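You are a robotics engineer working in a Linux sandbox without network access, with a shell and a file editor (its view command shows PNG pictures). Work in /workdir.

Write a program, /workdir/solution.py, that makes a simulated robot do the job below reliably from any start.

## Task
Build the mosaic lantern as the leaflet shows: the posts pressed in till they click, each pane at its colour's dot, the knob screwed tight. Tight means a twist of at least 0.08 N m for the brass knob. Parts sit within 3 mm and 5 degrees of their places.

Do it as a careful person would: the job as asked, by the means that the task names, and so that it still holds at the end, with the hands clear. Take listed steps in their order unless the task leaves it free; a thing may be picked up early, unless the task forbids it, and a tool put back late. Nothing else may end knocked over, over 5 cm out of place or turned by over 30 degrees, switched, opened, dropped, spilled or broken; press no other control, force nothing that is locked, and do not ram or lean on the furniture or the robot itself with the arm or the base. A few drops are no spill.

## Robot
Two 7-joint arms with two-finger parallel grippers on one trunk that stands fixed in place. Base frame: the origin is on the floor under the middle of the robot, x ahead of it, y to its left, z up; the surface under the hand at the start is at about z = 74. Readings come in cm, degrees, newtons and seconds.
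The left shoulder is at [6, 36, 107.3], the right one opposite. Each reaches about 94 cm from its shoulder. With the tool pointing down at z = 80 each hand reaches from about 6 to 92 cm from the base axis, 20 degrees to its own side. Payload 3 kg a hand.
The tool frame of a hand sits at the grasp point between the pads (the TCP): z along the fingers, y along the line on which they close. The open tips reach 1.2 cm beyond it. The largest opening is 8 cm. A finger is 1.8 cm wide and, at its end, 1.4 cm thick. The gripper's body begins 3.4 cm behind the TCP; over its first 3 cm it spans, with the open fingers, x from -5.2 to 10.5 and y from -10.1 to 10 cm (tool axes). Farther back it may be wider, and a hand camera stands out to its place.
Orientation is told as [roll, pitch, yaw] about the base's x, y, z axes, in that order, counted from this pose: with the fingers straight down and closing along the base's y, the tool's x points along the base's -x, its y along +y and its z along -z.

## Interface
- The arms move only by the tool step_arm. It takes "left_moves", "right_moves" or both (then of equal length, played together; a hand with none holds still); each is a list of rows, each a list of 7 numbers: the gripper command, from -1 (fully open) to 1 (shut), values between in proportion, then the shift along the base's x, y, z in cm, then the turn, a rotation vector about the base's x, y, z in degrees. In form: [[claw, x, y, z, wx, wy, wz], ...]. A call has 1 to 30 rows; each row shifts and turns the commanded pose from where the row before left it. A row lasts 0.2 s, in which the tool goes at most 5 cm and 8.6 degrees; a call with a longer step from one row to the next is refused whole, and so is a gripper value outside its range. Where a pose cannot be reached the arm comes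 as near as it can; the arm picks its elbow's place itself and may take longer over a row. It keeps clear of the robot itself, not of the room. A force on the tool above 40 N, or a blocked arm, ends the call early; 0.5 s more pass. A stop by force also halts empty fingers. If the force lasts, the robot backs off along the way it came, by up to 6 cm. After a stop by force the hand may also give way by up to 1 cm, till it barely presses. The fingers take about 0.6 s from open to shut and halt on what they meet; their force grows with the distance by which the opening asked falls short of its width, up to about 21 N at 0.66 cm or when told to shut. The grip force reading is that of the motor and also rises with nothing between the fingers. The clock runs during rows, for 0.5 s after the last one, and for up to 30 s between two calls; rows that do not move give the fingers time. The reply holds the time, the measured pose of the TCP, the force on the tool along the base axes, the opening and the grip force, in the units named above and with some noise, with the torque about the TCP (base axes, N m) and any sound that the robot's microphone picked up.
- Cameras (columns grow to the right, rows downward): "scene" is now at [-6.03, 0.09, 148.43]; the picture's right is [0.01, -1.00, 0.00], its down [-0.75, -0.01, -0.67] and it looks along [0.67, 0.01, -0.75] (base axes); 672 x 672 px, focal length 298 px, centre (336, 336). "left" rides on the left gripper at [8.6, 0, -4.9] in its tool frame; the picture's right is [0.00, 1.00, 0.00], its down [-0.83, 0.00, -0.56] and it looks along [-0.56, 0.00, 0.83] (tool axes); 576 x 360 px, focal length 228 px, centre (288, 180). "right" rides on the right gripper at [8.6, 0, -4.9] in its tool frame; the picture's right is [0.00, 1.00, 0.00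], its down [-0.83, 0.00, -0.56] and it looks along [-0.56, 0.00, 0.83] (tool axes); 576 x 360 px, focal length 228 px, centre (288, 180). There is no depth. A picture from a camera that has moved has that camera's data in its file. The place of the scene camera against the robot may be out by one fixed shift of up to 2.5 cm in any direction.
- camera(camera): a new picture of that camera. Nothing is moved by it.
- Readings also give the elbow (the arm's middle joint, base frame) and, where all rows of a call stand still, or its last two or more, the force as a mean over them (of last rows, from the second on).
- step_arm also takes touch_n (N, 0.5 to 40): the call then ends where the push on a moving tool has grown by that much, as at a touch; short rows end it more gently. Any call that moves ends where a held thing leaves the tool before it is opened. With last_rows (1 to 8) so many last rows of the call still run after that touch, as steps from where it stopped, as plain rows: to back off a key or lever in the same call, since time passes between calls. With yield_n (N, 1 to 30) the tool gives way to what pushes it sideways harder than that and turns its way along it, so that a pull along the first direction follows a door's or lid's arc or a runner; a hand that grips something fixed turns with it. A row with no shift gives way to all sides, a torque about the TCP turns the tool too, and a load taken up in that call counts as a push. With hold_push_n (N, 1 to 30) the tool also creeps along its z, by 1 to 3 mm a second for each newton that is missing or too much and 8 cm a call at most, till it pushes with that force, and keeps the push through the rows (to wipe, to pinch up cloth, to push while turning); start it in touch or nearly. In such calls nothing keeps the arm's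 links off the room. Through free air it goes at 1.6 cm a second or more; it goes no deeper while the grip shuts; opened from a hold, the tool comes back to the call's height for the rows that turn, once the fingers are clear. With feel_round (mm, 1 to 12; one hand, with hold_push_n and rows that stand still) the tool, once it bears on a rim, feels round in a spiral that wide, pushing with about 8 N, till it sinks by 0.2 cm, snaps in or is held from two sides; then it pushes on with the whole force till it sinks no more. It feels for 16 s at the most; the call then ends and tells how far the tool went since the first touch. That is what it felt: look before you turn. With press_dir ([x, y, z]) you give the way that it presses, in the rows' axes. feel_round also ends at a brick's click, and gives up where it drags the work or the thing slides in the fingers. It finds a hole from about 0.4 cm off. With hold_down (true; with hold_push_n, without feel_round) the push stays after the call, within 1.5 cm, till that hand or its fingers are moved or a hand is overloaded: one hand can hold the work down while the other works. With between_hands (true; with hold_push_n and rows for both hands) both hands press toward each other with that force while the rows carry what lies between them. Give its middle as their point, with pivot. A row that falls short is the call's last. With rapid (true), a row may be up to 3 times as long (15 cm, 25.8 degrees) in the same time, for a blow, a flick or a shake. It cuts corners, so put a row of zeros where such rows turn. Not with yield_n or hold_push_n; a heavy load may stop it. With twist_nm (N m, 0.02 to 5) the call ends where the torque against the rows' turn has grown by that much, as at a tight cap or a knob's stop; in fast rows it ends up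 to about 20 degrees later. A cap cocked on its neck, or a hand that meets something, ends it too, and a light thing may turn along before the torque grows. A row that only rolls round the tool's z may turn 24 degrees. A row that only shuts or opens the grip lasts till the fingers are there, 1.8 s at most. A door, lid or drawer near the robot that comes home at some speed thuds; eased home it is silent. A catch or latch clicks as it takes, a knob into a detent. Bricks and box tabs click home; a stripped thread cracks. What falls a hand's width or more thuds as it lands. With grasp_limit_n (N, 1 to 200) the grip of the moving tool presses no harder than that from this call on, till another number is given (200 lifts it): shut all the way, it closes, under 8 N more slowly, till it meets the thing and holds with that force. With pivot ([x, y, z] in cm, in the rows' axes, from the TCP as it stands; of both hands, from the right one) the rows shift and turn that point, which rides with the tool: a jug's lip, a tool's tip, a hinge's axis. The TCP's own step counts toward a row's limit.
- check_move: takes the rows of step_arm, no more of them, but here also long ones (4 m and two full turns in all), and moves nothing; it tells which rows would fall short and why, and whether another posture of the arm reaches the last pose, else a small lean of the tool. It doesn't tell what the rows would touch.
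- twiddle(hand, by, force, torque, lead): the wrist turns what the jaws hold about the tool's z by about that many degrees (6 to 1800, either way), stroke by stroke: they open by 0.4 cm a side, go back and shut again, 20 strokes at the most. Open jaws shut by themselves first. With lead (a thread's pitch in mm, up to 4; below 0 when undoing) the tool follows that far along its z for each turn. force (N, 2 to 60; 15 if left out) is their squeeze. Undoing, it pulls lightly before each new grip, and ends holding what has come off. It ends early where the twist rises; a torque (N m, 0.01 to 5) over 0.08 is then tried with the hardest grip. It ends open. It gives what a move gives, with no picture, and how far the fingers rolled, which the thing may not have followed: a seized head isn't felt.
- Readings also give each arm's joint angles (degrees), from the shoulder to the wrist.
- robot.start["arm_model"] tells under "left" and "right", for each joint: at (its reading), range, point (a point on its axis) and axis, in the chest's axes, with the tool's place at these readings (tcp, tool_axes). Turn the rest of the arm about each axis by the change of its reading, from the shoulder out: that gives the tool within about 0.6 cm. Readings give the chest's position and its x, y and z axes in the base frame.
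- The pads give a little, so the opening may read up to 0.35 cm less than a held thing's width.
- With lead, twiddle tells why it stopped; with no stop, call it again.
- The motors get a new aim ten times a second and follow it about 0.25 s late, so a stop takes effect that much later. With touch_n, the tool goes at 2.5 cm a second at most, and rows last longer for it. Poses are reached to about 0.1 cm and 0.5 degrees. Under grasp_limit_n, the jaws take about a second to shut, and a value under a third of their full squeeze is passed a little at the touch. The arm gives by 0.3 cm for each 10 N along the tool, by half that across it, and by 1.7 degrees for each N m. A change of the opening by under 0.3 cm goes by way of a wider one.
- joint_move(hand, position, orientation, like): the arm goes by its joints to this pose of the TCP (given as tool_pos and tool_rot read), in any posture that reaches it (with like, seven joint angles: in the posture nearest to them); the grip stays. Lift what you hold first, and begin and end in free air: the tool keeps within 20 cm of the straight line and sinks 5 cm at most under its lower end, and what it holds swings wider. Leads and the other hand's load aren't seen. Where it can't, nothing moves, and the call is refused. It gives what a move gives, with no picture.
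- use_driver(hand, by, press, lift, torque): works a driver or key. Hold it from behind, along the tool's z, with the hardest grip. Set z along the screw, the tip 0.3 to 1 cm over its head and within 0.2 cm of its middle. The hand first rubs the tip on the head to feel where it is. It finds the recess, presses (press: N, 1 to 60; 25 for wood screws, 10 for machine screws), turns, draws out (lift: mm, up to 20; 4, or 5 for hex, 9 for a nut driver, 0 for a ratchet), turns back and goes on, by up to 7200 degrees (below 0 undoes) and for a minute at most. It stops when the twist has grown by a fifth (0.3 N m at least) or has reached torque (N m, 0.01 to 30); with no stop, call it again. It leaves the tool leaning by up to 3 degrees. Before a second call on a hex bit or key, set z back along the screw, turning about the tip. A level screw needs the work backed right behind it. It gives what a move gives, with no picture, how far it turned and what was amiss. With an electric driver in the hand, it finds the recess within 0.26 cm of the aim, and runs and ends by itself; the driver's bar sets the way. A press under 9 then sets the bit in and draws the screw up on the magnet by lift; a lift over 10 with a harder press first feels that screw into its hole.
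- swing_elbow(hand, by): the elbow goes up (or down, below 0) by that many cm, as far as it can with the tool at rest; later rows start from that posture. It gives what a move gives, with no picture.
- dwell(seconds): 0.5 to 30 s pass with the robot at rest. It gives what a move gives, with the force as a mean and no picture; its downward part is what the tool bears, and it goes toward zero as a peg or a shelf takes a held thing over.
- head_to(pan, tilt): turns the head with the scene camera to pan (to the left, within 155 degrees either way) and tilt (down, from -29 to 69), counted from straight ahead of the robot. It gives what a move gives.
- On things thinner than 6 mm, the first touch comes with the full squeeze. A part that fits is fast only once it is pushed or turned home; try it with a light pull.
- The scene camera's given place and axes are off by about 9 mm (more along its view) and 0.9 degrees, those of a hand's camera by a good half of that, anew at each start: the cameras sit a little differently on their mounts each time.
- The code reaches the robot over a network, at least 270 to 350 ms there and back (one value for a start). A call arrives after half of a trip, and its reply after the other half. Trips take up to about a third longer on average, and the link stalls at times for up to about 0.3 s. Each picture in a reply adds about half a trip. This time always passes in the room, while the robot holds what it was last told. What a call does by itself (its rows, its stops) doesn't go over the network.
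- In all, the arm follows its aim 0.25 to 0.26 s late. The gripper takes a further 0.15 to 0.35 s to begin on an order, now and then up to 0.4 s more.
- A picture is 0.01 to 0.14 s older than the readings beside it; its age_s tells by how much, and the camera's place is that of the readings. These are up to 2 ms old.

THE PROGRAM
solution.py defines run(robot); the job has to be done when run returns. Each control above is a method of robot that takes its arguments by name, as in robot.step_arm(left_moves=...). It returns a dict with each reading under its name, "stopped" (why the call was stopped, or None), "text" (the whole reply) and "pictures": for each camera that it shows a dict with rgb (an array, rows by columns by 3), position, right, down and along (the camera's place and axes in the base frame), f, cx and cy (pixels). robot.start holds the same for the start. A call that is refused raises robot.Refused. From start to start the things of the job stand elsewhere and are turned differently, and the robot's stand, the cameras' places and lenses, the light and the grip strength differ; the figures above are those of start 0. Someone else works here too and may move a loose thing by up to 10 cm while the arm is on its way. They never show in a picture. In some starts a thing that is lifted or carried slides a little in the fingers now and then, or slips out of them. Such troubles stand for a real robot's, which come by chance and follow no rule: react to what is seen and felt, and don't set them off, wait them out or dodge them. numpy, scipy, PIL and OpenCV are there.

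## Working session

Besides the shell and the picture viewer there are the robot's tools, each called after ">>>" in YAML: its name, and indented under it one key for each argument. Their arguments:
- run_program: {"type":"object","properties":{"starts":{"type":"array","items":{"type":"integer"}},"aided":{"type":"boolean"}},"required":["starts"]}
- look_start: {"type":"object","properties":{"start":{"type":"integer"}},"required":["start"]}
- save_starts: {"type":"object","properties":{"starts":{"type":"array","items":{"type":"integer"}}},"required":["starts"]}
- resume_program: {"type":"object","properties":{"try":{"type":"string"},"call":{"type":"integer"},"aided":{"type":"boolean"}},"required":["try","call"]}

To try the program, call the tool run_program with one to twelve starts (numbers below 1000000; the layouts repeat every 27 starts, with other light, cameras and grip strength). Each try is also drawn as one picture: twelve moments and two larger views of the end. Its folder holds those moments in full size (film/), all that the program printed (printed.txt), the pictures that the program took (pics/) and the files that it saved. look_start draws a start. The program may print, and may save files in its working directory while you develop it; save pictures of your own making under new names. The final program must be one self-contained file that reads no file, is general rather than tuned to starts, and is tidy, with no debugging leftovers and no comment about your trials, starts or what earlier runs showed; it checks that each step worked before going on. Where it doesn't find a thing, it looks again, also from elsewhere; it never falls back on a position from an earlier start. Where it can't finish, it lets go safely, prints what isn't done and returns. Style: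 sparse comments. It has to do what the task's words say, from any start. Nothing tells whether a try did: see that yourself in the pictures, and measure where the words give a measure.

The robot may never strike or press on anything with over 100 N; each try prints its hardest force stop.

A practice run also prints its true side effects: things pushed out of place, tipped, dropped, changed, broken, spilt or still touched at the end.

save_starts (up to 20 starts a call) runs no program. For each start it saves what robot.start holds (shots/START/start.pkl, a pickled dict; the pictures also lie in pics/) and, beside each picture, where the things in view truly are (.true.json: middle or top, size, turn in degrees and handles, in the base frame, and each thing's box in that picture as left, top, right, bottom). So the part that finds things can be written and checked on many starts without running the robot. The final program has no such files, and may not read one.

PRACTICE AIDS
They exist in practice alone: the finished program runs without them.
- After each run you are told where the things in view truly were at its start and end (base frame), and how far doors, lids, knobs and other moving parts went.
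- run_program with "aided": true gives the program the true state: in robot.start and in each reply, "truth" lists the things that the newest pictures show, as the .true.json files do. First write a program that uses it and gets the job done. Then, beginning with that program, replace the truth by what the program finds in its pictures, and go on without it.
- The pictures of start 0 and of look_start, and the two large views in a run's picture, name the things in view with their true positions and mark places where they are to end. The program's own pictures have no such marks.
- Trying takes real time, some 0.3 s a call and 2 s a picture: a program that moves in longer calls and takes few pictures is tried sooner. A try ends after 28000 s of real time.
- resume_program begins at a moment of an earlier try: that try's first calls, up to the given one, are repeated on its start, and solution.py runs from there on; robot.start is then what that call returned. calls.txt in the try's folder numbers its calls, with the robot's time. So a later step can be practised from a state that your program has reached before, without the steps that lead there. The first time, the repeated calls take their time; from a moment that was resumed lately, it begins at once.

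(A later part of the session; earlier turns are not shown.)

View /tmp/a.png

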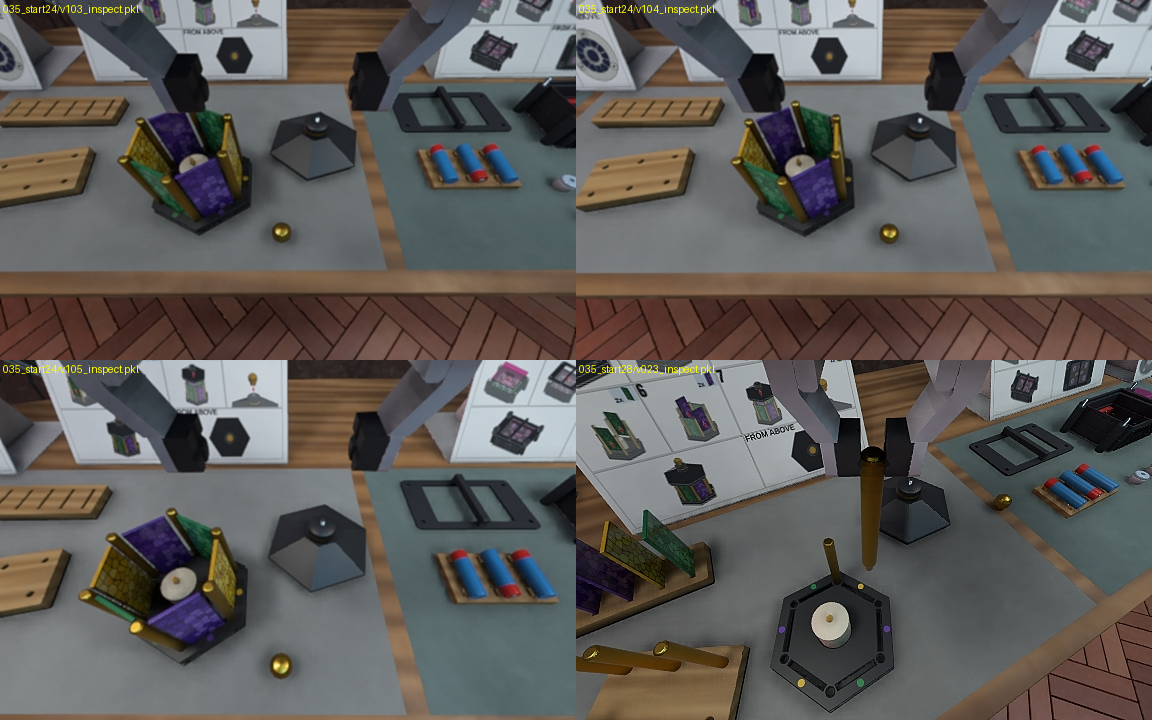

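```bash
cd /workdir; cat build.sh; wc -l src/*; cat src/a_geom.py
```

```text
#!/bin/bash
# usage: build.sh [final|debug]
cd /workdir
cat src/a_geom.py src/b_*.py src/c_arm.py src/d_*.py > solution.py
[ "$1" != final ] && cat src/z_debug.py >> solution.py
[ -n "$2" ] && cat "$2" >> solution.py
python -m py_compile solution.py && wc -l solution.py
  231 src/a_geom.py
  211 src/b_vision.py
  206 src/b_wshape.py
  215 src/c_arm.py
  187 src/d_1scene.py
  311 src/d_2hands.py
  102 src/d_3rescue.py
  219 src/d_4job.py
   73 src/z_debug.py
 1755 total
"""Builds the mosaic lantern: candle, six posts, six panes, roof, knob. Units: cm, degrees, newtons."""
import collections
import contextlib
import copy
import itertools

import cv2
import numpy as np
from scipy.optimize import least_squares
from scipy.spatial import ConvexHull, cKDTree
from scipy.spatial.transform import Rotation

TABLE = 74.0
RIM = 1.8  # height of the base and of both holders
TRAVEL = TABLE + 23.5  # a carried part clears everything with the TCP at this height
PANE_ORDER = ("yellow", "green", "purple")
UP = np.array([0.0, 0.0, 1.0])
FINGERS_DOWN = np.diag([-1.0, 1.0, -1.0, 1.0])


class Trouble(Exception):
    """A step could not be finished."""


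class Lost(Trouble):
    """A part is not where it should be."""

    def __init__(self, part, how):
        super().__init__(f"the {part} {how}")
        self.part = part


# ---------------------------------------------------------------- geometry (poses are 4x4 matrices)

def shift(x=0.0, y=0.0, z=0.0):
    pose = np.eye(4)
    pose[:3, 3] = x, y, z
    return pose


def turn(x=0.0, y=0.0, z=0.0):
    pose = np.eye(4)
    pose[:3, :3] = cv2.Rodrigues(np.radians([x, y, z]))[0]
    return pose


def inverse(pose):
    return np.linalg.inv(pose)


def apply(pose, points):
    return np.asarray(points, float) @ pose[:3, :3].T + pose[:3, 3]


def motions(steps):
    """One pose for each row of three shifts and three turns."""
    poses = np.tile(np.eye(4), (len(steps), 1, 1))
    poses[:, :3, :3] = Rotation.from_rotvec(steps[:, 3:], degrees=True).as_matrix()
    poses[:, :3, 3] = steps[:, :3]
    return poses


def turn_between(start, end):
    return Rotation.from_matrix(end[:3, :3] @ start[:3, :3].T).as_rotvec(degrees=True)


def heading(vector):
    return np.degrees(np.arctan2(vector[1], vector[0]))


def direction(yaw):
    return np.array([np.cos(np.radians(yaw)), np.sin(np.radians(yaw)), 0.0])


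def spot(pose):
    return pose[:3, 3].copy()


def gap(a, b):
    return float(np.hypot(a[0] - b[0], a[1] - b[1]))


def unit(vector):
    return vector / max(np.linalg.norm(vector), 1e-9)


def tool_at(position, yaw, tilt=0.0):
    """The tool pointing down, leaning by tilt toward the side its camera looks to."""
    return shift(*position) @ turn(z=yaw) @ turn(y=-tilt) @ FINGERS_DOWN


def at_height(pose, z):
    return shift(z=z - pose[2, 3]) @ pose


def levelled(pose):
    return shift(*spot(pose)) @ turn(z=heading(pose[:3, 0]))


def lean(pose):
    return np.degrees(np.arccos(np.clip(pose[2, 2], -1, 1)))


def righting(axis, point):
    """The least turn about the point that makes this axis vertical."""
    hinge = np.cross(axis, UP * np.sign(axis[2]))
    return shift(*point) @ turn(*unit(hinge) * np.degrees(np.arcsin(min(1, np.linalg.norm(hinge))))) @ shift(*-point)


def rings(*profile, sides=24):
    angles = np.radians(30 + np.arange(sides) * 360 / sides)
    return np.array([[r * np.cos(a), r * np.sin(a), z] for r, z in profile for a in angles])


def box_corners(box):
    return np.array(list(itertools.product(*np.transpose(box))), float)


def block(x, y, height):
    return box_corners([(-x, -y, 0), (x, y, height)])


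def faces(piece):
    return np.unique(ConvexHull(piece).equations.round(4), axis=0)


def skin(pieces, spacing=0.6):
    """Points spread over the surface of convex pieces."""
    points = []
    for piece in pieces:
        for corners in piece[ConvexHull(piece).simplices]:
            n = int(np.ptp(corners, axis=0).max() / spacing) + 2
            weights = np.array([(i, j, n - i - j) for i in range(n + 1) for j in range(n + 1 - i)]) / n
            points.append(weights @ corners)
    points = np.concatenate(points)
    return points[np.unique(np.round(points / spacing), axis=0, return_index=True)[1]]


# ---------------------------------------------------------------- the kit

# Convex pieces of each part, standing on its origin.
SHAPES = {
    "base": [rings((7.8, 0), (7.8, 0.8), (7.5, RIM), sides=6)],
    "candle": [rings((1.8, 0), (1.9, 0.1), (1.9, 4.9), (1.85, 5.0)), rings((0.1, 5.0), (0.35, 5.6), (0.05, 6.6), sides=6)],
    "post": [rings((0.47, 1.1), (0.55, 1.2), (0.55, 10.15), (0.42, 10.3)), rings((0.22, 0), (0.3, 0.1), (0.3, 1.1))],
    "pane": [block(2.17, 0.2, 10.0)],
    "roof": [rings((7.4, 0), (7.9, 1.0), (7.9, 1.2), (2.4, 3.6), sides=6), rings((1.92, 3.6), (1.92, 5.5))],
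    "knob": [rings((0.8, 0.55), (1.22, 1.1), (1.25, 1.9), (0.8, 2.5), (0.05, 2.7)), rings((0.82, 0), (0.8, 0.55))],
    "holder": [block(6.8, 4.2, RIM)],
    "rack": [block(3.3, 10.8, RIM)],
}
SKINS = {kind: skin(pieces) for kind, pieces in SHAPES.items()}
FACES = {kind: [faces(piece) for piece in pieces] for kind, pieces in SHAPES.items()}
CORES = {  # points just inside the parts that can fall
    "candle": rings((1.5, 0.4), (1.5, 2.5), (1.5, 4.6), sides=6),
    "post": np.linspace(0.6, 10, 16)[:, None] * UP,
    "pane": np.array([(x, 0, z) for x in (-1.9, 0, 1.9) for z in np.linspace(0.3, 9.7, 7)]),
    "roof": rings((7.3, 0.9), (4.5, 2.0), (1.5, 5.1), sides=6),
    "knob": rings((0.5, 0.3), (0.95, 1.5), (0.3, 2.3), sides=5),
}
STUFFS = {"base": "iron", "roof": "iron", "post": "yellow", "knob": "yellow", "candle": "wax", "pane": "glass",
          "holder": "wood", "rack": "wood"}

# Height of the grasp on the part, width between the pads there, opening for the approach.
GRASPS = {
    "candle": (3.5, 3.72, 6.0),
    "post": (8.0, 1.04, 2.4),
    "pane": (8.4, 0.37, 1.7),
    "roof": (4.9, 3.8, 6.0),
    "knob": (1.6, 2.4, 4.5),
}
SPINS = {"pane": (0, 180), "roof": range(0, 360, 60)}
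ANY_SPIN = range(0, 360, 15)

# Places in the base's frame, whose x axis runs through a dot.
DOTS = np.array([6.045 * direction(60 * k) + (RIM + 0.01) * UP for k in range(6)])
DOT_RADIUS = 0.38
RECESS = shift(z=0.6)
HOLES = [turn(z=30 + 60 * k) @ shift(6.0, 0, 0.7) for k in range(6)]
SLOTS = [turn(z=60 * k) @ shift(5.2, 0, 0.6) @ turn(z=90) for k in range(6)]
EAVES = shift(z=10.15)

# Places of the knob in the roof's frame: where it first bears, and screwed down.
STUD, CAP = shift(z=6.25), shift(z=5.7)
THREAD = 2160  # degrees from the one to the other

# Places in the holders' frames.
HOLDER_HOLES = [shift(x, y, 0.7) for x in (-5, 0, 5) for y in (-2.5, 2.5)]
RACK_SLOTS = [shift(0, 3.6 * k - 9, 0.4) for k in range(6)]


class Part:
    def __init__(self, kind, pose=None, colour=None):
        self.kind, self.pose, self.colour = kind, pose, colour
        self.carrier = None  # the holder or the base, while it sits in one
        self.origin = None  # the holder that it came in, and its seat there
        self.fallen = False

    def __str__(self):
        return f"{self.colour} {self.kind}" if self.colour else self.kind

    @property
    def stuff(self):
        return self.colour or STUFFS[self.kind]

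    def at(self, pose):
        return Part(self.kind, pose, self.colour)

    @property
    def position(self):
        return spot(self.pose)

    @property
    def height(self):
        return SHAPES[self.kind][0][:, 2].max()

    @property
    def middle(self):
        return apply(self.pose, UP * self.height / 2)

    @property
    def upright(self):
        return self.pose[2, 2] > 0.9

    @property
    def lowest(self):
        return min(apply(self.pose, piece)[:, 2].min() for piece in SHAPES[self.kind])

    def surface(self):
        return apply(self.pose, SKINS[self.kind])
```

```bash
cd /workdir; cat src/b_vision.py src/b_wshape.py
```

```text
# ---------------------------------------------------------------- pictures

CAMERA_PLACE = np.array([8.6, 0.0, -4.9])
WORK_AREA = ((48.0, 92.0), (-48.0, 50.0))
TINTS = {"yellow": (0.5, 0.5, -1.0), "green": (-1.0, 1.0, 0.0), "purple": (0.0, -1.0, 1.0)}


def ramp(values, start, end):
    return np.clip((values - start) / (end - start), 0, 1)


def sample(image, pixels):
    flat = np.nan_to_num(pixels.reshape(-1, 2)).clip(-1e4, 1e4).astype(np.float32)
    padded = np.resize(flat, (len(flat) // 1024 + 1, min(1024, len(flat) + 1), 2))
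    values = cv2.remap(image, padded, None, cv2.INTER_LINEAR).reshape(-1, *image.shape[2:])
    return values[:len(flat)].reshape(pixels.shape[:-1] + image.shape[2:])


def level_grid(xs, ys, z):
    return np.stack(np.broadcast_arrays(xs[:, None], ys[None, :], z), axis=-1)


def sort_colours(rgb):
    red, green, blue = np.log(rgb + 0.05).transpose(2, 0, 1)
    reddish, warm, light = red - green, green - blue, rgb[..., 1]
    faint = cv2.medianBlur(warm, 5)
    maps = {
        "yellow": ramp(warm, 0.3, 0.8) * ramp(reddish, -0.15, 0.05),
        "green": ramp(reddish, -0.12, -0.32) * ramp(warm, -0.1, 0.08),
        "purple": ramp(warm, -0.18, -0.5) * ramp(reddish, -0.1, 0.1),
        "wood": ramp(np.minimum(reddish, warm), 0.08, 0.2) * ramp(warm, 0.75, 0.5),
        "wax": ramp(faint, 0.02, 0.05) * ramp(faint, 0.22, 0.14) * ramp(reddish, -0.08, -0.02) * ramp(light, 0.35, 0.55),
        "iron": np.maximum(ramp(light, 0.75, 0.45), ramp(faint, -0.015, -0.05) * ramp(light, 1.1, 0.8))
        * ramp(np.hypot(reddish, warm), 0.35, 0.2),
    }
    return dict(maps, glass=np.maximum.reduce([maps[colour] for colour in TINTS]))


def pierced(planes, pose, eye, points, reach):
    """Which rays from the eye meet a convex piece within reach times the way to their point."""
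    eye, points = apply(inverse(pose), eye), apply(inverse(pose), points)
    slopes = (points - eye) @ planes[:, :3].T
    crossings = (0.05 - planes[:, :3] @ eye - planes[:, 3]) / np.where(np.abs(slopes) < 1e-9, 1e-9, slopes)
    first = np.where(slopes < 0, crossings, 0).max(axis=1)
    return first < np.where(slopes >= 0, crossings, reach).min(axis=1).clip(None, reach)


class Lens:
    """What is learnt about one camera: how it sits on its mount and how it shows the grey mat."""

    def __init__(self):
        self.offset = np.eye(4)
        self.grey = None


class View:
    def __init__(self, picture, arm):
        self.lens, self.tool, self.opening = arm.lens, arm.pose.copy(), arm.width
        self.mount = shift(*apply(arm.pose, CAMERA_PLACE))
        axes = np.transpose([picture["right"], picture["down"], picture["along"]])
        self.mount[:3, :3] = Rotation.from_matrix(axes).as_matrix()
        self.focal, self.centre = picture["f"], np.array([picture["cx"], picture["cy"]]) - 0.5
        self.rgb = cv2.GaussianBlur(picture["rgb"].astype(np.float32), (0, 0), 0.6)
        self.size = np.array(self.rgb.shape[1::-1])
        if self.lens.grey is None:
            self.lens.grey = self.mat_colour()
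        self.rgb /= self.lens.grey
        self.maps = {}
        self.shade = 1.2 if arm.load and arm.load.kind != "knob" else -np.inf  # a load shows well only past the fingertips
        self.fingers = [faces(box_corners(box)) for box in hand_boxes(arm.width)[:4]]

    def mat_colour(self):
        colours = sample(self.rgb, self.project(level_grid(np.arange(54.0, 86), np.arange(-22.0, 22), TABLE)))
        colours = colours[np.ptp(colours, axis=-1) < 0.2 * colours.max(axis=-1)]
        return np.median(colours[colours.mean(axis=1) > 0.7 * np.percentile(colours, 80)], axis=0)

    @property
    def camera(self):
        return self.mount @ self.lens.offset

    def project(self, points):
        camera = self.camera
        local = (points - camera[:3, 3]) @ camera[:3, :3]
        return local[..., :2] / np.maximum(local[..., 2:], 0.5) * self.focal + self.centre

    def shows(self, pixels, border=2):
        return ((pixels > border) & (pixels < self.size - 1 - border)).all(axis=-1)

    def sees(self, points, parts, owner=None, piece=None):
        """Which points (of a piece of the owner) are neither hidden nor seen against the owner's stuff."""
        eye, free = spot(self.camera), self.shows(self.project(points), 4)
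        for planes in self.fingers:
            free &= ~pierced(planes, self.tool, eye, points, 1)
        for part in parts:
            for k, planes in enumerate(FACES[part.kind]):
                if part is not owner or k != piece:
                    free &= ~pierced(planes, part.pose, eye, points, 9 if owner and part.stuff == owner.stuff else 0.99)
        return free

    def imagined(self, tool):
        """The geometry of a view from another pose of the same hand."""
        view = copy.copy(self)
        view.tool, view.mount = tool, tool @ inverse(self.tool) @ self.mount
        return view

    def tint(self, colour):
        return self.rgb @ np.float32(TINTS[colour])

    def likeness(self, stuff, blur):
        """How much each pixel looks like this stuff, from 0 to 1."""
        if not self.maps:
            self.maps = {(name, 0): image for name, image in sort_colours(self.rgb).items()}
        if (stuff, blur) not in self.maps:
            self.maps[stuff, blur] = cv2.GaussianBlur(self.maps[stuff, 0], (0, 0), blur)
        return self.maps[stuff, blur]

    def cover(self, parts, floor):
        """A mask of what the fingers and these parts hide of a level floor."""
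        pieces = [apply(part.pose, piece).clip((-np.inf, -np.inf, floor), None)
                  for part in parts for piece in SHAPES[part.kind]]
        pieces += [apply(self.tool, box_corners(box)) for box in hand_boxes(self.opening)[:4]]
        mask = np.zeros(self.rgb.shape[:2], np.float32)
        for piece in pieces:
            if apply(inverse(self.camera), piece)[:, 2].min() > 0.5:
                cv2.fillConvexPoly(mask, cv2.convexHull(self.project(piece).round().astype(np.int32)), 1.0)
        return mask


# ---------------------------------------------------------------- the base, found by its six dots

def dot_maps(views, xs, ys):
    """For each colour, how much each place at the height of the dots looks like a dot."""
    step = xs[1] - xs[0]
    offsets = np.arange(-round(1 / step), round(1 / step) + 1) * step
    radius = np.hypot(offsets[:, None], offsets)
    disc, ring = radius < 0.28, np.abs(radius - 0.8) < 0.15
    grid = level_grid(xs, ys, TABLE + RIM)
    maps = {colour: np.zeros(grid.shape[:2], np.float32) for colour in TINTS}
    for view in views:
        flat = sample(view.rgb, view.project(grid))
        around = cv2.filter2D(np.ptp(flat, axis=2), -1, ring / ring.sum())
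        for colour, weights in TINTS.items():
            inside = cv2.filter2D(flat @ np.float32(weights), -1, disc / disc.sum())
            maps[colour] = np.maximum(maps[colour], ramp(inside - 1.3 * around, 0.02, 0.2))
    return maps


def search_base(views, area, colours=None, yaws=range(0, 60, 3)):
    """The pose at which the dots show best, and the colour of each dot."""
    step, margin = 0.15, 42
    xs, ys = (np.arange(low - margin * step, high + margin * step, step) for low, high in area)
    maps = {colour: cv2.GaussianBlur(m, (0, 0), 1.0) for colour, m in dot_maps(views, xs, ys).items()}
    patterns = [colours] if colours else [list(order) * 2 for order in itertools.permutations(TINTS)]
    best = (-1, None, None)
    for yaw, pattern in itertools.product(yaws, patterns):
        places = margin + np.round(apply(turn(z=yaw), DOTS)[:, :2] / step).astype(int)
        votes = sum(maps[colour][i:i + len(xs) - 2 * margin, j:j + len(ys) - 2 * margin]
                    for colour, (i, j) in zip(pattern, places))
        i, j = np.unravel_index(votes.argmax(), votes.shape)
        if votes[i, j] > best[0]:
            best = (votes[i, j], shift(xs[margin + i], ys[margin + j], TABLE) @ turn(z=yaw), pattern)
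    return best[1:]


def sight_dots(view, pose, colours, others=()):
    """(number, pixel) of each dot that shows whole and round near where the pose has it."""
    offsets = np.arange(-15, 16) * 0.05
    grid = level_grid(offsets, offsets, 0.0)
    radius = np.linalg.norm(grid, axis=-1)
    hidden, found = view.cover(others, TABLE + RIM), []
    for k, centre in enumerate(apply(pose, DOTS)):
        tint = view.tint(colours[k])
        for _ in range(5):
            pixels = view.project(centre + grid)
            patch = sample(tint, pixels) * (1 - sample(hidden, pixels))
            peak = max(np.percentile(patch[radius < 0.4], 85), 1e-3)
            weights = ramp(patch / peak, 0.35, 0.75) * (radius < 0.58)
            centre = centre + np.tensordot(weights, grid) / max(weights.sum(), 1e-6)
        near = pixels[radius < 0.42]
        fill = weights.sum() * 0.05 ** 2 / (np.pi * DOT_RADIUS ** 2)
        alone = np.percentile(patch[np.abs(radius - 0.65) < 0.06], 75) < 0.4 * peak
        if peak > 0.08 and 0.7 < fill < 1.35 and alone and view.shows(near).all() and not sample(hidden, near).any():
            found.append((k, view.project(centre)))
    return found


def dot_errors(sightings, pose):
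    dots = apply(pose, DOTS)
    return np.concatenate([view.project(dots[k]) - pixel for view, seen in sightings for k, pixel in seen])


def slid(pose, by):
    return shift(by[0], by[1]) @ pose @ turn(z=by[2])


def fit_base(sightings, pose):
    """The pose that explains the sighted dots, and the typical error left in pixels."""
    result = least_squares(lambda by: dot_errors(sightings, slid(pose, by)), np.zeros(3), loss="cauchy", f_scale=0.4)
    return slid(pose, result.x), np.percentile(np.abs(result.fun), 75)


def fit_lenses(lenses, sightings, pose):
    """Finds the cameras' true seats on their mounts from views of a base that stood still."""
    def errors(values):
        for lens, seat in zip(lenses, motions(values[3:].reshape(-1, 6))):
            lens.offset = seat
        return np.r_[values[3:] * 0.2, dot_errors(sightings, slid(pose, values))]

    result = least_squares(errors, np.zeros(3 + 6 * len(lenses)), loss="soft_l1", f_scale=0.25)
    return slid(pose, result.x), np.percentile(np.abs(errors(result.x)[6 * len(lenses):]), 85)


# ---------------------------------------------------------------- parts, found by their outlines

def contour(view, corners, count=100):
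    """Points along the outline of a convex piece as the camera sees it, and their outward normals in the picture."""
    pixels = view.project(corners)
    ring = cv2.convexHull(pixels.astype(np.float32), returnPoints=False)[:, 0]
    ring = np.r_[ring, ring[0]]
    sides = np.diff(pixels[ring], axis=0)
    lengths = np.linalg.norm(sides, axis=1) + 1e-6
    ends = np.r_[0, lengths.cumsum()]
    marks = np.arange(0.3, ends[-1], max(1.5, ends[-1] / count))
    side = np.searchsorted(ends, marks) - 1
    points = np.transpose([np.interp(marks, ends, axis) for axis in corners[ring].T])
    return points, (sides[:, ::-1] * (1, -1) / lengths[:, None])[side]


class Outline:
    """What one view should show of the edges of some parts, to be tried at nearby places."""

    def __init__(self, view, parts, others, count=100):
        """With None for the others, nothing is taken to be hidden."""
        self.view, self.strokes, self.length = view, [], 0
        for part in parts:
            for k, piece in enumerate(SHAPES[part.kind][:1 if part.upright and part.kind != "knob" else 2]):
                corners = apply(part.pose, piece)
                if apply(inverse(view.camera), corners)[:, 2].min() < 0.5:
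                    continue
                points, normals = contour(view, corners, count)
                lit = apply(inverse(view.tool), points)[:, 2] > view.shade
                points, normals = points[lit], normals[lit]
                self.length += len(points)
                if others is not None:
                    free = view.sees(points, (*parts, *others), part, k)
                    points, normals = points[free], normals[free]
                if len(points):
                    self.strokes.append(("yellow" if k and part.kind == "candle" else part.stuff, points, normals))

    def places(self, points, moves):
        return self.view.project(points @ moves[:, :3, :3].transpose(0, 2, 1) + moves[:, None, :3, 3])

    def contrast(self, moves, blur):
        """For each move and each point, how much more the inside is like the part than the outside."""
        view, columns = self.view, [np.zeros((len(moves), 0))]
        for stuff, points, normals in self.strokes:
            pixels, across = self.places(points, moves), (blur + 1.3) * normals
            image = view.likeness(stuff, blur)
            step = sample(image, pixels - across) - sample(image, pixels + across)
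            columns.append(np.where(view.shows(pixels), step, np.nan))
        return np.hstack(columns)

    def sharpness(self, moves):
        columns = [np.zeros((len(moves), 0))]
        for _, points, normals in self.strokes:
            pixels = self.places(points, moves)
            step = sample(self.view.rgb, pixels - 0.8 * normals) - sample(self.view.rgb, pixels + 0.8 * normals)
            columns.append(np.linalg.norm(step, axis=-1).clip(0, 0.7))
        return np.hstack(columns)

    def travel(self, moves):
        """How many pixels each move shifts each point across the outline."""
        columns = [((self.places(points, moves) - self.view.project(points)) * normals).sum(axis=-1)
                   for _, points, normals in self.strokes]
        return np.abs(np.hstack([np.zeros((len(moves), 0))] + columns))


def moved(parts, move):
    return [part.at(move @ part.pose) for part in parts]


def share(steps):
    return np.nansum(steps, axis=1) / np.maximum(np.isfinite(steps).sum(axis=1), 0.45 * steps.shape[1] + 1)


def match(views, parts, others):
    """How well the views bear these parts out, from 0 to about 1."""
    outlines = [Outline(view, parts, others) for view in views]
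    steps = np.hstack([outline.contrast(np.eye(4)[None], 1) for outline in outlines])
    return np.nansum(steps) / max(np.isfinite(steps).sum(), 0.25 * max(outline.length for outline in outlines), 1)


def refine(views, parts, others, frame, spans):
    """The move that lays the parts' outline best on the views; spans limit its shifts and turns in this frame."""
    spans, free, best = np.array(spans, float), np.flatnonzero(spans), np.zeros(6)
    ticks = np.linspace(-1, 1, {1: 41, 2: 15, 3: 9, 4: 5}.get(len(free), 3))
    grid = np.zeros((len(ticks) ** len(free), 6))
    grid[:, free] = list(itertools.product(ticks, repeat=len(free)))
    reach = spans.copy()
    for _ in range(12):
        def moves(steps):
            return frame @ motions(best + steps) @ inverse(motions(best[None])[0]) @ inverse(frame)

        here = moved(parts, frame @ motions(best[None])[0] @ inverse(frame))
        outlines = [Outline(view, here, others, 200 // len(parts) + 40) for view in views]
        travel = np.hstack([outline.travel(moves(np.diag(reach * (ticks[1] - ticks[0]))[free])) for outline in outlines])
        if travel.shape[1] < 8:
            break
        coarseness = travel.max(axis=1)
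        blur = int(np.clip(coarseness.max() / 2 + 0.5, 1, 8))
        weights = (travel ** 2 / ((travel ** 2).sum(axis=1, keepdims=True) + 1e-9)).sum(axis=0)
        steps = (best + grid * reach).clip(-spans, spans) - best
        scores = np.nan_to_num(np.hstack([outline.contrast(moves(steps), blur) for outline in outlines]))
        if coarseness.max() < 1.1:
            scores = ramp(scores, 0, 0.6) * np.hstack([outline.sharpness(moves(steps)) for outline in outlines])
        best = best + steps[(scores @ weights - 1e-3 * (grid ** 2).sum(axis=1)).argmax()]
        if coarseness.max() < 0.3:
            break
        reach[free] *= np.where(coarseness > 0.4 * coarseness.max(), max(0.3, 0.62 - 0.03 * len(ticks)), 1)
    return frame @ motions(best[None])[0] @ inverse(frame)


def search(views, parts, others, yaws):
    """Where in the work area these parts, given about the origin, show best: (match, move)."""
    offsets = level_grid(np.arange(-4, 4, 0.5), np.arange(-4, 4, 0.5), 0.0).reshape(-1, 3)
    moves = motions(np.c_[offsets, 0 * offsets])
    rivals = [part.surface()[::4, :2] for part in others if part.stuff == parts[0].stuff]
    room = 0.4 * np.ptp(SHAPES[parts[0].kind][0][:, :2], axis=0).min()
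    found = []
    for centre in level_grid(*(np.arange(low + 4, high, 8) for low, high in WORK_AREA), TABLE).reshape(-1, 3):
        places = centre + offsets + parts[0].middle[2] * UP
        likely = np.max([sample(view.likeness(parts[0].stuff, 2), view.project(places)) for view in views], axis=0) > 0.2
        for points in rivals:
            likely &= np.linalg.norm(places[:, None, :2] - points, axis=-1).min(axis=1) > room
        for yaw in yaws if likely.any() else ():
            pose = shift(*centre) @ turn(z=yaw)
            outlines = [Outline(view, moved(parts, pose), None, 16 + 32 // len(parts)) for view in views]
            scores = share(np.hstack([outline.contrast(moves[likely], 2) for outline in outlines]))
            found.append((scores.max(), moves[likely][scores.argmax()] @ pose))
    found.sort(key=lambda item: -item[0])
    tried, best = [], (0, None)
    for _, pose in found:
        if len(tried) < 4 and all(gap(spot(pose), place) > 2.5 for place in tried):
            tried.append(spot(pose))
            pose = refine(views, moved(parts, pose), others, pose, (0.8, 0.8, 0, 0, 0, 8 * (len(yaws) > 1))) @ pose
            best = max(best, (match(views, moved(parts, pose), others), pose), key=lambda item: item[0])
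    return best


def tipped(view, pane):
    """The pose to which a seated pane has tipped: its top face shows as a smooth strip between two edges."""
    across = np.arange(-50, 51) * 0.025
    patch = np.log(0.3 + sample(view.rgb, view.project(apply(pane.pose, level_grid(np.linspace(-1.5, 1.5, 21), across, 10.0)))))
    profile = np.median(patch, axis=0)
    edges = np.linalg.norm(profile[6:] - profile[:-6], axis=1)
    rough = np.convolve(np.abs(np.diff(patch, axis=0)).mean(axis=(0, 2)), np.ones(7) / 7, "same")[10:-10]
    scores = np.sqrt(edges[14:] * edges[:-14]) * ramp(profile[10:-10] @ TINTS[pane.colour], 0, 0.1) / (0.01 + rough)
    return pane.pose @ turn(x=-np.degrees(across[10 + scores.argmax()] / 10))


# ---------------------------------------------------------------- fallen parts, found where all views agree

def evidence(view, part, others):
    """For each pixel: 1 where it shows the part's stuff that no other part explains, below 0 where the part cannot be.

    The first layer holds for points above the holders' tops, the second for points that these can hide."""
    rivals, tall, low = (cv2.dilate(view.cover(parts, TABLE), np.ones((5, 5))) for parts in (
        [other for other in others if other.stuff == part.stuff], [other for other in others if other.kind in GRASPS], others))
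    likeness = (view.likeness(part.stuff, 1) - view.likeness("wood", 1)).clip(0) * (1 - rivals)
    return np.dstack([likeness - 0.7 * (1 - likeness) * (1 - np.maximum(screens, rivals)) for screens in (tall, low)])


def likely_poses(views, part, others):
    """Poses of the part's middle that put its inside on the evidence of all views, best first."""
    maps, random = [evidence(view, part, others) for view in views], np.random.default_rng(len(views))
    core = CORES[part.kind] - part.at(np.eye(4)).middle

    def support(points):
        votes = sum(sample(image, view.project(points)) for view, image in zip(views, maps)) / len(views)
        return np.where(points[..., 2] > TABLE + RIM, votes[..., 0], votes[..., 1]) - 2 * (TABLE + 0.1 - points[..., 2]).clip(0)

    def merit(poses):
        return support(core @ poses[..., :3, :3].swapaxes(-1, -2) + poses[..., None, :3, 3]).mean(axis=-1)

    places = np.concatenate([level_grid(*(np.arange(*span, 0.5) for span in WORK_AREA), TABLE + z).reshape(-1, 3)
                             for z in np.arange(0.3, 18, 0.7)])
    weights = support(places).clip(0) ** 3 + 1e-12
    a, b, c = random.choice(places, (3, 40000), p=weights / weights.sum()) + random.normal(0, 0.15, (3, 40000, 3))
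    near = np.flatnonzero(np.linalg.norm(a - b, axis=1) < 10)[:5000]
    axes = np.linalg.qr(np.stack([b - a, c - a, np.cross(b - a, c - a)], axis=-1)[near])[0][..., [1, 2, 0]]
    poses = np.tile(np.eye(4), (len(near), 1, 1))
    poses[:, :3, :3], poses[:, :3, 3] = axes * np.linalg.det(axes)[:, None, None], (a + b)[near] / 2
    poses = poses[np.argsort(-merit(poses))[:80]]
    for scale in np.geomspace(1, 0.1, 24):
        steps = random.normal(size=(len(poses), 24, 6)) * scale * (0.5, 0.5, 1.5, 9, 9, 25)
        steps[:, 0] = 0
        trials = poses[:, None] @ motions(steps.reshape(-1, 6)).reshape(len(poses), -1, 4, 4)
        poses = trials[np.arange(len(poses)), merit(trials).argmax(axis=1)]
    return poses[np.argsort(-merit(poses))]


def search_fallen(views, part, others):
    """How a part lies or leans anywhere in the work area: (match, pose)."""
    middle = shift(*part.at(np.eye(4)).middle)
    flips = [turn(x=angle) for angle in ((0, 90, 180, 270) if part.kind == "knob" else (0, 180))]
    spans = (0.5, 0.5, 1.2, *(2 * [30 if part.kind == "knob" else 6]), 10 * (part.kind in SPINS))
    tried, best = [], (0, None)
    for pose in likely_poses(views, part, others):
        if len(tried) < 3 and all(np.linalg.norm(spot(pose - p)) > 1.5 or abs(pose[:3, 2] @ p[:3, 2]) < 0.95 for p in tried):
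            tried.append(pose)
            for trial in (part.at(pose @ flip @ inverse(middle)) for flip in flips):
                for _ in range(2 * (trial.pose[2, 2] > (0 if part.kind == "pane" else -0.8))):
                    trial.pose = refine(views, [trial], others, trial.pose @ middle, spans) @ trial.pose
                    sunk = max(0, TABLE - 0.2 - trial.lowest)
                    best = max(best, (match(views, [trial], others) - 0.3 * sunk, trial.pose), key=lambda item: item[0])
    return best
```

```bash
cd /workdir; cat src/c_arm.py
```

```text
# ---------------------------------------------------------------- the arms

def hand_boxes(opening):
    """Lower and upper corners of boxes round the hand, in the tool's frame; the fingertips come first."""
    pad = opening / 2
    return np.array([
        [(-0.95, pad, -0.9), (0.95, pad + 1.45, 1.2)],
        [(-0.95, -pad - 1.45, -0.9), (0.95, -pad, 1.2)],
        [(-1.1, pad + 0.3, -3.4), (1.1, pad + 2.1, -0.9)],
        [(-1.1, -pad - 2.1, -3.4), (1.1, -pad - 0.3, -0.9)],
        [(-2.2, -10.2, -12.0), (2.2, 10.2, -3.4)],
        [(-5.2, -1.8, -9.0), (-2.2, 1.8, -4.2)],
        [(2.2, -1.8, -10.0), (8.0, 1.8, -6.4)],
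        [(7.7, -2.3, -8.5), (10.2, 2.3, -4.6)],
        [(10.2, -2.3, -8.5), (11.6, 2.3, -5.6)],
        [(-5.5, -9.5, -25.0), (5.5, 9.5, -11.0)],
    ])


def hand_corners(tool, opening, boxes=slice(None)):
    return apply(tool, np.concatenate([box_corners(box) for box in hand_boxes(opening)[boxes]]))


def hand_clearance(tool, opening, obstacles):
    """The least room between the hand and the obstacle points or (fingers apart) the table."""
    boxes = hand_boxes(opening)
    room = hand_corners(tool, opening, slice(4, None))[:, 2].min() - TABLE
    points = apply(inverse(tool), obstacles)
    points = points[(np.abs(points[:, :2]).max(axis=1) < 14) & (points[:, 2] < 4)][:, None]
    if len(points):
        outside = np.maximum(boxes[:, 0] - points, points - boxes[:, 1]).clip(0)
        room = min(room, np.sqrt((outside ** 2).sum(axis=2).min()))
    return room


class Arm:
    def __init__(self, robot, hand):
        self.robot, self.hand = robot, hand
        self.side = 1 if hand == "left" else -1
        self.shoulder = np.array([6.0, 36.0 * self.side, 107.3])
        self.home = tool_at([48, 42 * self.side, TABLE + 30], 0)
        self.lens = Lens()
        self.opening = 8.0
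        self.load = None  # the part in the fingers
        self.hold = None  # its pose in the tool's frame
        self.gripped = None  # its width between the pads
        self.view = None  # the latest picture
        self.clicked = False
        self.posture = robot.start[hand + "_joint angles"]
        self.read(robot.start)

    def read(self, reply):
        self.pose = shift(*reply[self.hand + "_tool_pos"])
        self.pose[:3, :3] = Rotation.from_euler("xyz", reply[self.hand + "_tool_rot"], degrees=True).as_matrix()
        self.pose = self.pose @ FINGERS_DOWN
        self.width = reply[self.hand + "_width"]
        self.clicked |= "snap" in reply["text"]
        self.stopped = reply["stopped"] or ""
        if self.load:
            self.load.pose = self.pose @ self.hold

    def surface(self):
        return apply(self.pose, skin([box_corners(box) for box in hand_boxes(self.width)], 1.0))

    def slack(self, tool):
        """How much farther the elbow could comfortably stretch at this pose."""
        axis = tool[:3, 2]
        reach = spot(tool) - 20.7 * axis - self.shoulder
        return 70.5 - np.linalg.norm(reach - 8.8 * unit(reach - axis * (reach @ axis)))

    def twist(self, tool):
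        """The wrist's roll; the joint allows about -205 to 115."""
        roll = self.side * (heading(tool[:3, 1]) - 90 - heading(spot(tool) - self.shoulder))
        return (roll + 225) % 360 - 225

    def strain(self, tool):
        slack, twist = self.slack(tool), self.twist(tool)
        outward = tool[:3, 2] @ direction(heading(spot(tool) - self.shoulder))
        if slack < -0.3 or not -175 < twist < 100 or outward > 0.65:
            return np.inf
        return 0.5 * max(0, 3 - slack) + ((twist + 10) / 110) ** 2

    def rows(self, start, end, pace):
        """A straight line along which the wrist rolls the way its joint allows."""
        yaws = [heading(spot(p) - self.shoulder) + self.side * self.twist(p) for p in (start, end)]
        lean = turn_between(turn(z=-yaws[0]) @ start, turn(z=-yaws[1]) @ end)
        line, roll = spot(end) - spot(start), yaws[1] - yaws[0]
        n = int(max(np.linalg.norm(line) / pace, (abs(roll) + np.linalg.norm(lean)) / 8)) + 1
        steps = [turn(z=yaws[0] + roll * k / n) @ turn(*lean * k / n) @ turn(z=-yaws[0]) for k in range(n + 1)]
        return [[*line / n, *turn_between(a, b)] for a, b in zip(steps, steps[1:])]

    def play(self, rows, **guard):
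        claw = float(np.clip(1 - self.opening / 4, -1, 1))
        for first in range(0, len(rows), 30):
            moves = [[claw, *map(float, row)] for row in rows[first:first + 30]]
            self.read(self.robot.step_arm(**{self.hand + "_moves": moves}, **guard))
            self.check_load()
            if self.stopped and not guard and "left the tool" not in self.stopped:
                raise Trouble(f"the {self.hand} arm was stopped on its way")
            if self.stopped:
                return False
        return True

    def check_load(self):
        if self.load and ("left the tool" in self.stopped or self.width < self.gripped / 2):
            part = self.load
            self.let_go(self.gripped)
            raise Lost(part, "slipped out of the fingers")

    def move(self, *goals, pace=4.0, rest=2, **guard):
        """Goes through the goals; False if something ended the move early."""
        legs = zip((self.pose,) + goals, goals)
        return self.play([row for a, b in legs for row in self.rows(a, b, pace)] + [[0] * 6] * rest, **guard)

    def rise(self, by, **options):
        return self.move(shift(z=by) @ self.pose, **options)

    def above(self, tool):
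        return self.pose[2, 3] - tool[2, 3]

    def get_clear(self):
        """Lifts an empty hand above everything on the table and opens it."""
        if not self.load:
            if self.pose[2, 3] < TRAVEL - 0.3:
                self.move(at_height(self.pose, TRAVEL), rest=0)
            self.opening = 8.0

    def travel(self, goal, **options):
        """Up, across above everything on the table, and down."""
        height = max(TRAVEL, min(self.pose[2, 3], goal[2, 3]))
        over = [at_height(p, height) for p in (self.pose, goal) if p[2, 3] < height - 0.3]
        self.move(*over, goal, pace=3.0 if self.load else 4.5, **options)

    def withdraw(self, by):
        """Draws the empty hand back from a sideways pose and brings the arm to its usual posture."""
        self.move(self.pose @ shift(z=-by), pace=1.5, rest=0)
        halfway = tool_at((spot(self.pose) + spot(self.home)) / 2, heading(self.pose[:3, 1]) - 90)
        self.travel(at_height(halfway, self.home[2, 3]), rest=0)
        self.travel(self.home)
        with contextlib.suppress(self.robot.Refused):
            self.read(self.robot.joint_move(hand=self.hand, position=spot(self.home).tolist(), orientation=[0, 0, 0],
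                                            like=self.posture))

    def settle(self, goal, point=(0, 0, 0), within=0.05, depth=0.15, tries=6):
        """Corrects till a point of the tool's frame stands where the goal has it."""
        for _ in range(tries):
            error = apply(goal, point) - apply(self.pose, point)
            askew = np.linalg.norm(turn_between(self.pose, goal)) > 0.6
            if np.hypot(*error[:2]) < within and abs(error[2]) < depth and not askew:
                break
            self.move(goal if askew else shift(*error * (0.8 if np.linalg.norm(error) < 0.25 else 1)) @ self.pose, rest=1)

    def jaws(self, opening):
        self.opening = opening
        self.play([[0] * 6])

    def grip(self, part, pose, width):
        """Shuts the fingers; False, with them open again, if they do not meet something of this width."""
        opening = self.opening
        self.jaws(0.0)
        if abs(self.width - width) > 0.3:
            self.jaws(opening)
            return False
        self.load, self.hold, self.gripped = part, inverse(self.pose) @ pose, width
        self.hold[1, 3], part.fallen = 0, False
        return True

    def weigh(self):
        reply = self.robot.dwell(seconds=1.0)
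        self.read(reply)
        self.check_load()
        return -reply[self.hand + "_mean force"][2]

    def let_go(self, by=1.2):
        self.load = None
        self.jaws(self.width + by)

    def ease_off(self, opening, wide):
        """Lets a pane come to rest between barely parted fingers before they leave it."""
        self.load, self.opening = None, wide
        rows = [[1 - opening / 4] + [0] * 6] * 5 + [[1 - wide / 4] + [0] * 6] + [[1 - wide / 4, 0, 0, 1, 0, 0, 0]] * 3
        self.read(self.robot.step_arm(**{self.hand + "_moves": rows}))

    def screw(self, most):
        """Turns the knob till it is tight or (below 0) has come off; gives how far the fingers rolled."""
        way, rolled = float(np.sign(most)), 0
        while rolled < abs(most):
            reply = self.robot.twiddle(hand=self.hand, by=1440 * way, force=15, torque=0.14 if way > 0 else 0.5, lead=way)
            self.read(reply)
            rolled += max(abs(reply["fingers rolled"]), 100)
            if "torque" in self.stopped or self.width < 3:
                break
        self.opening = 4.5
        return rolled

    def look(self):
        self.view = View(self.robot.camera(camera=self.hand)["pictures"][self.hand], self)
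        return self.view


    def views_from(self, poses):
        for pose in poses:
            self.travel(pose)
            yield self.look()

    def look_at(self, place, roll, tilt, back):
        """A view with the TCP set back from this place, or as near to that as the arm reaches."""
        outward = heading(place - self.shoulder)
        yaw = outward + self.side * roll
        tool = tool_at(place - back * direction(yaw), yaw, tilt)
        while self.slack(tool) < 1:
            tool = shift(*-0.5 * direction(outward)) @ tool
        self.travel(tool)
        return self.look()
```

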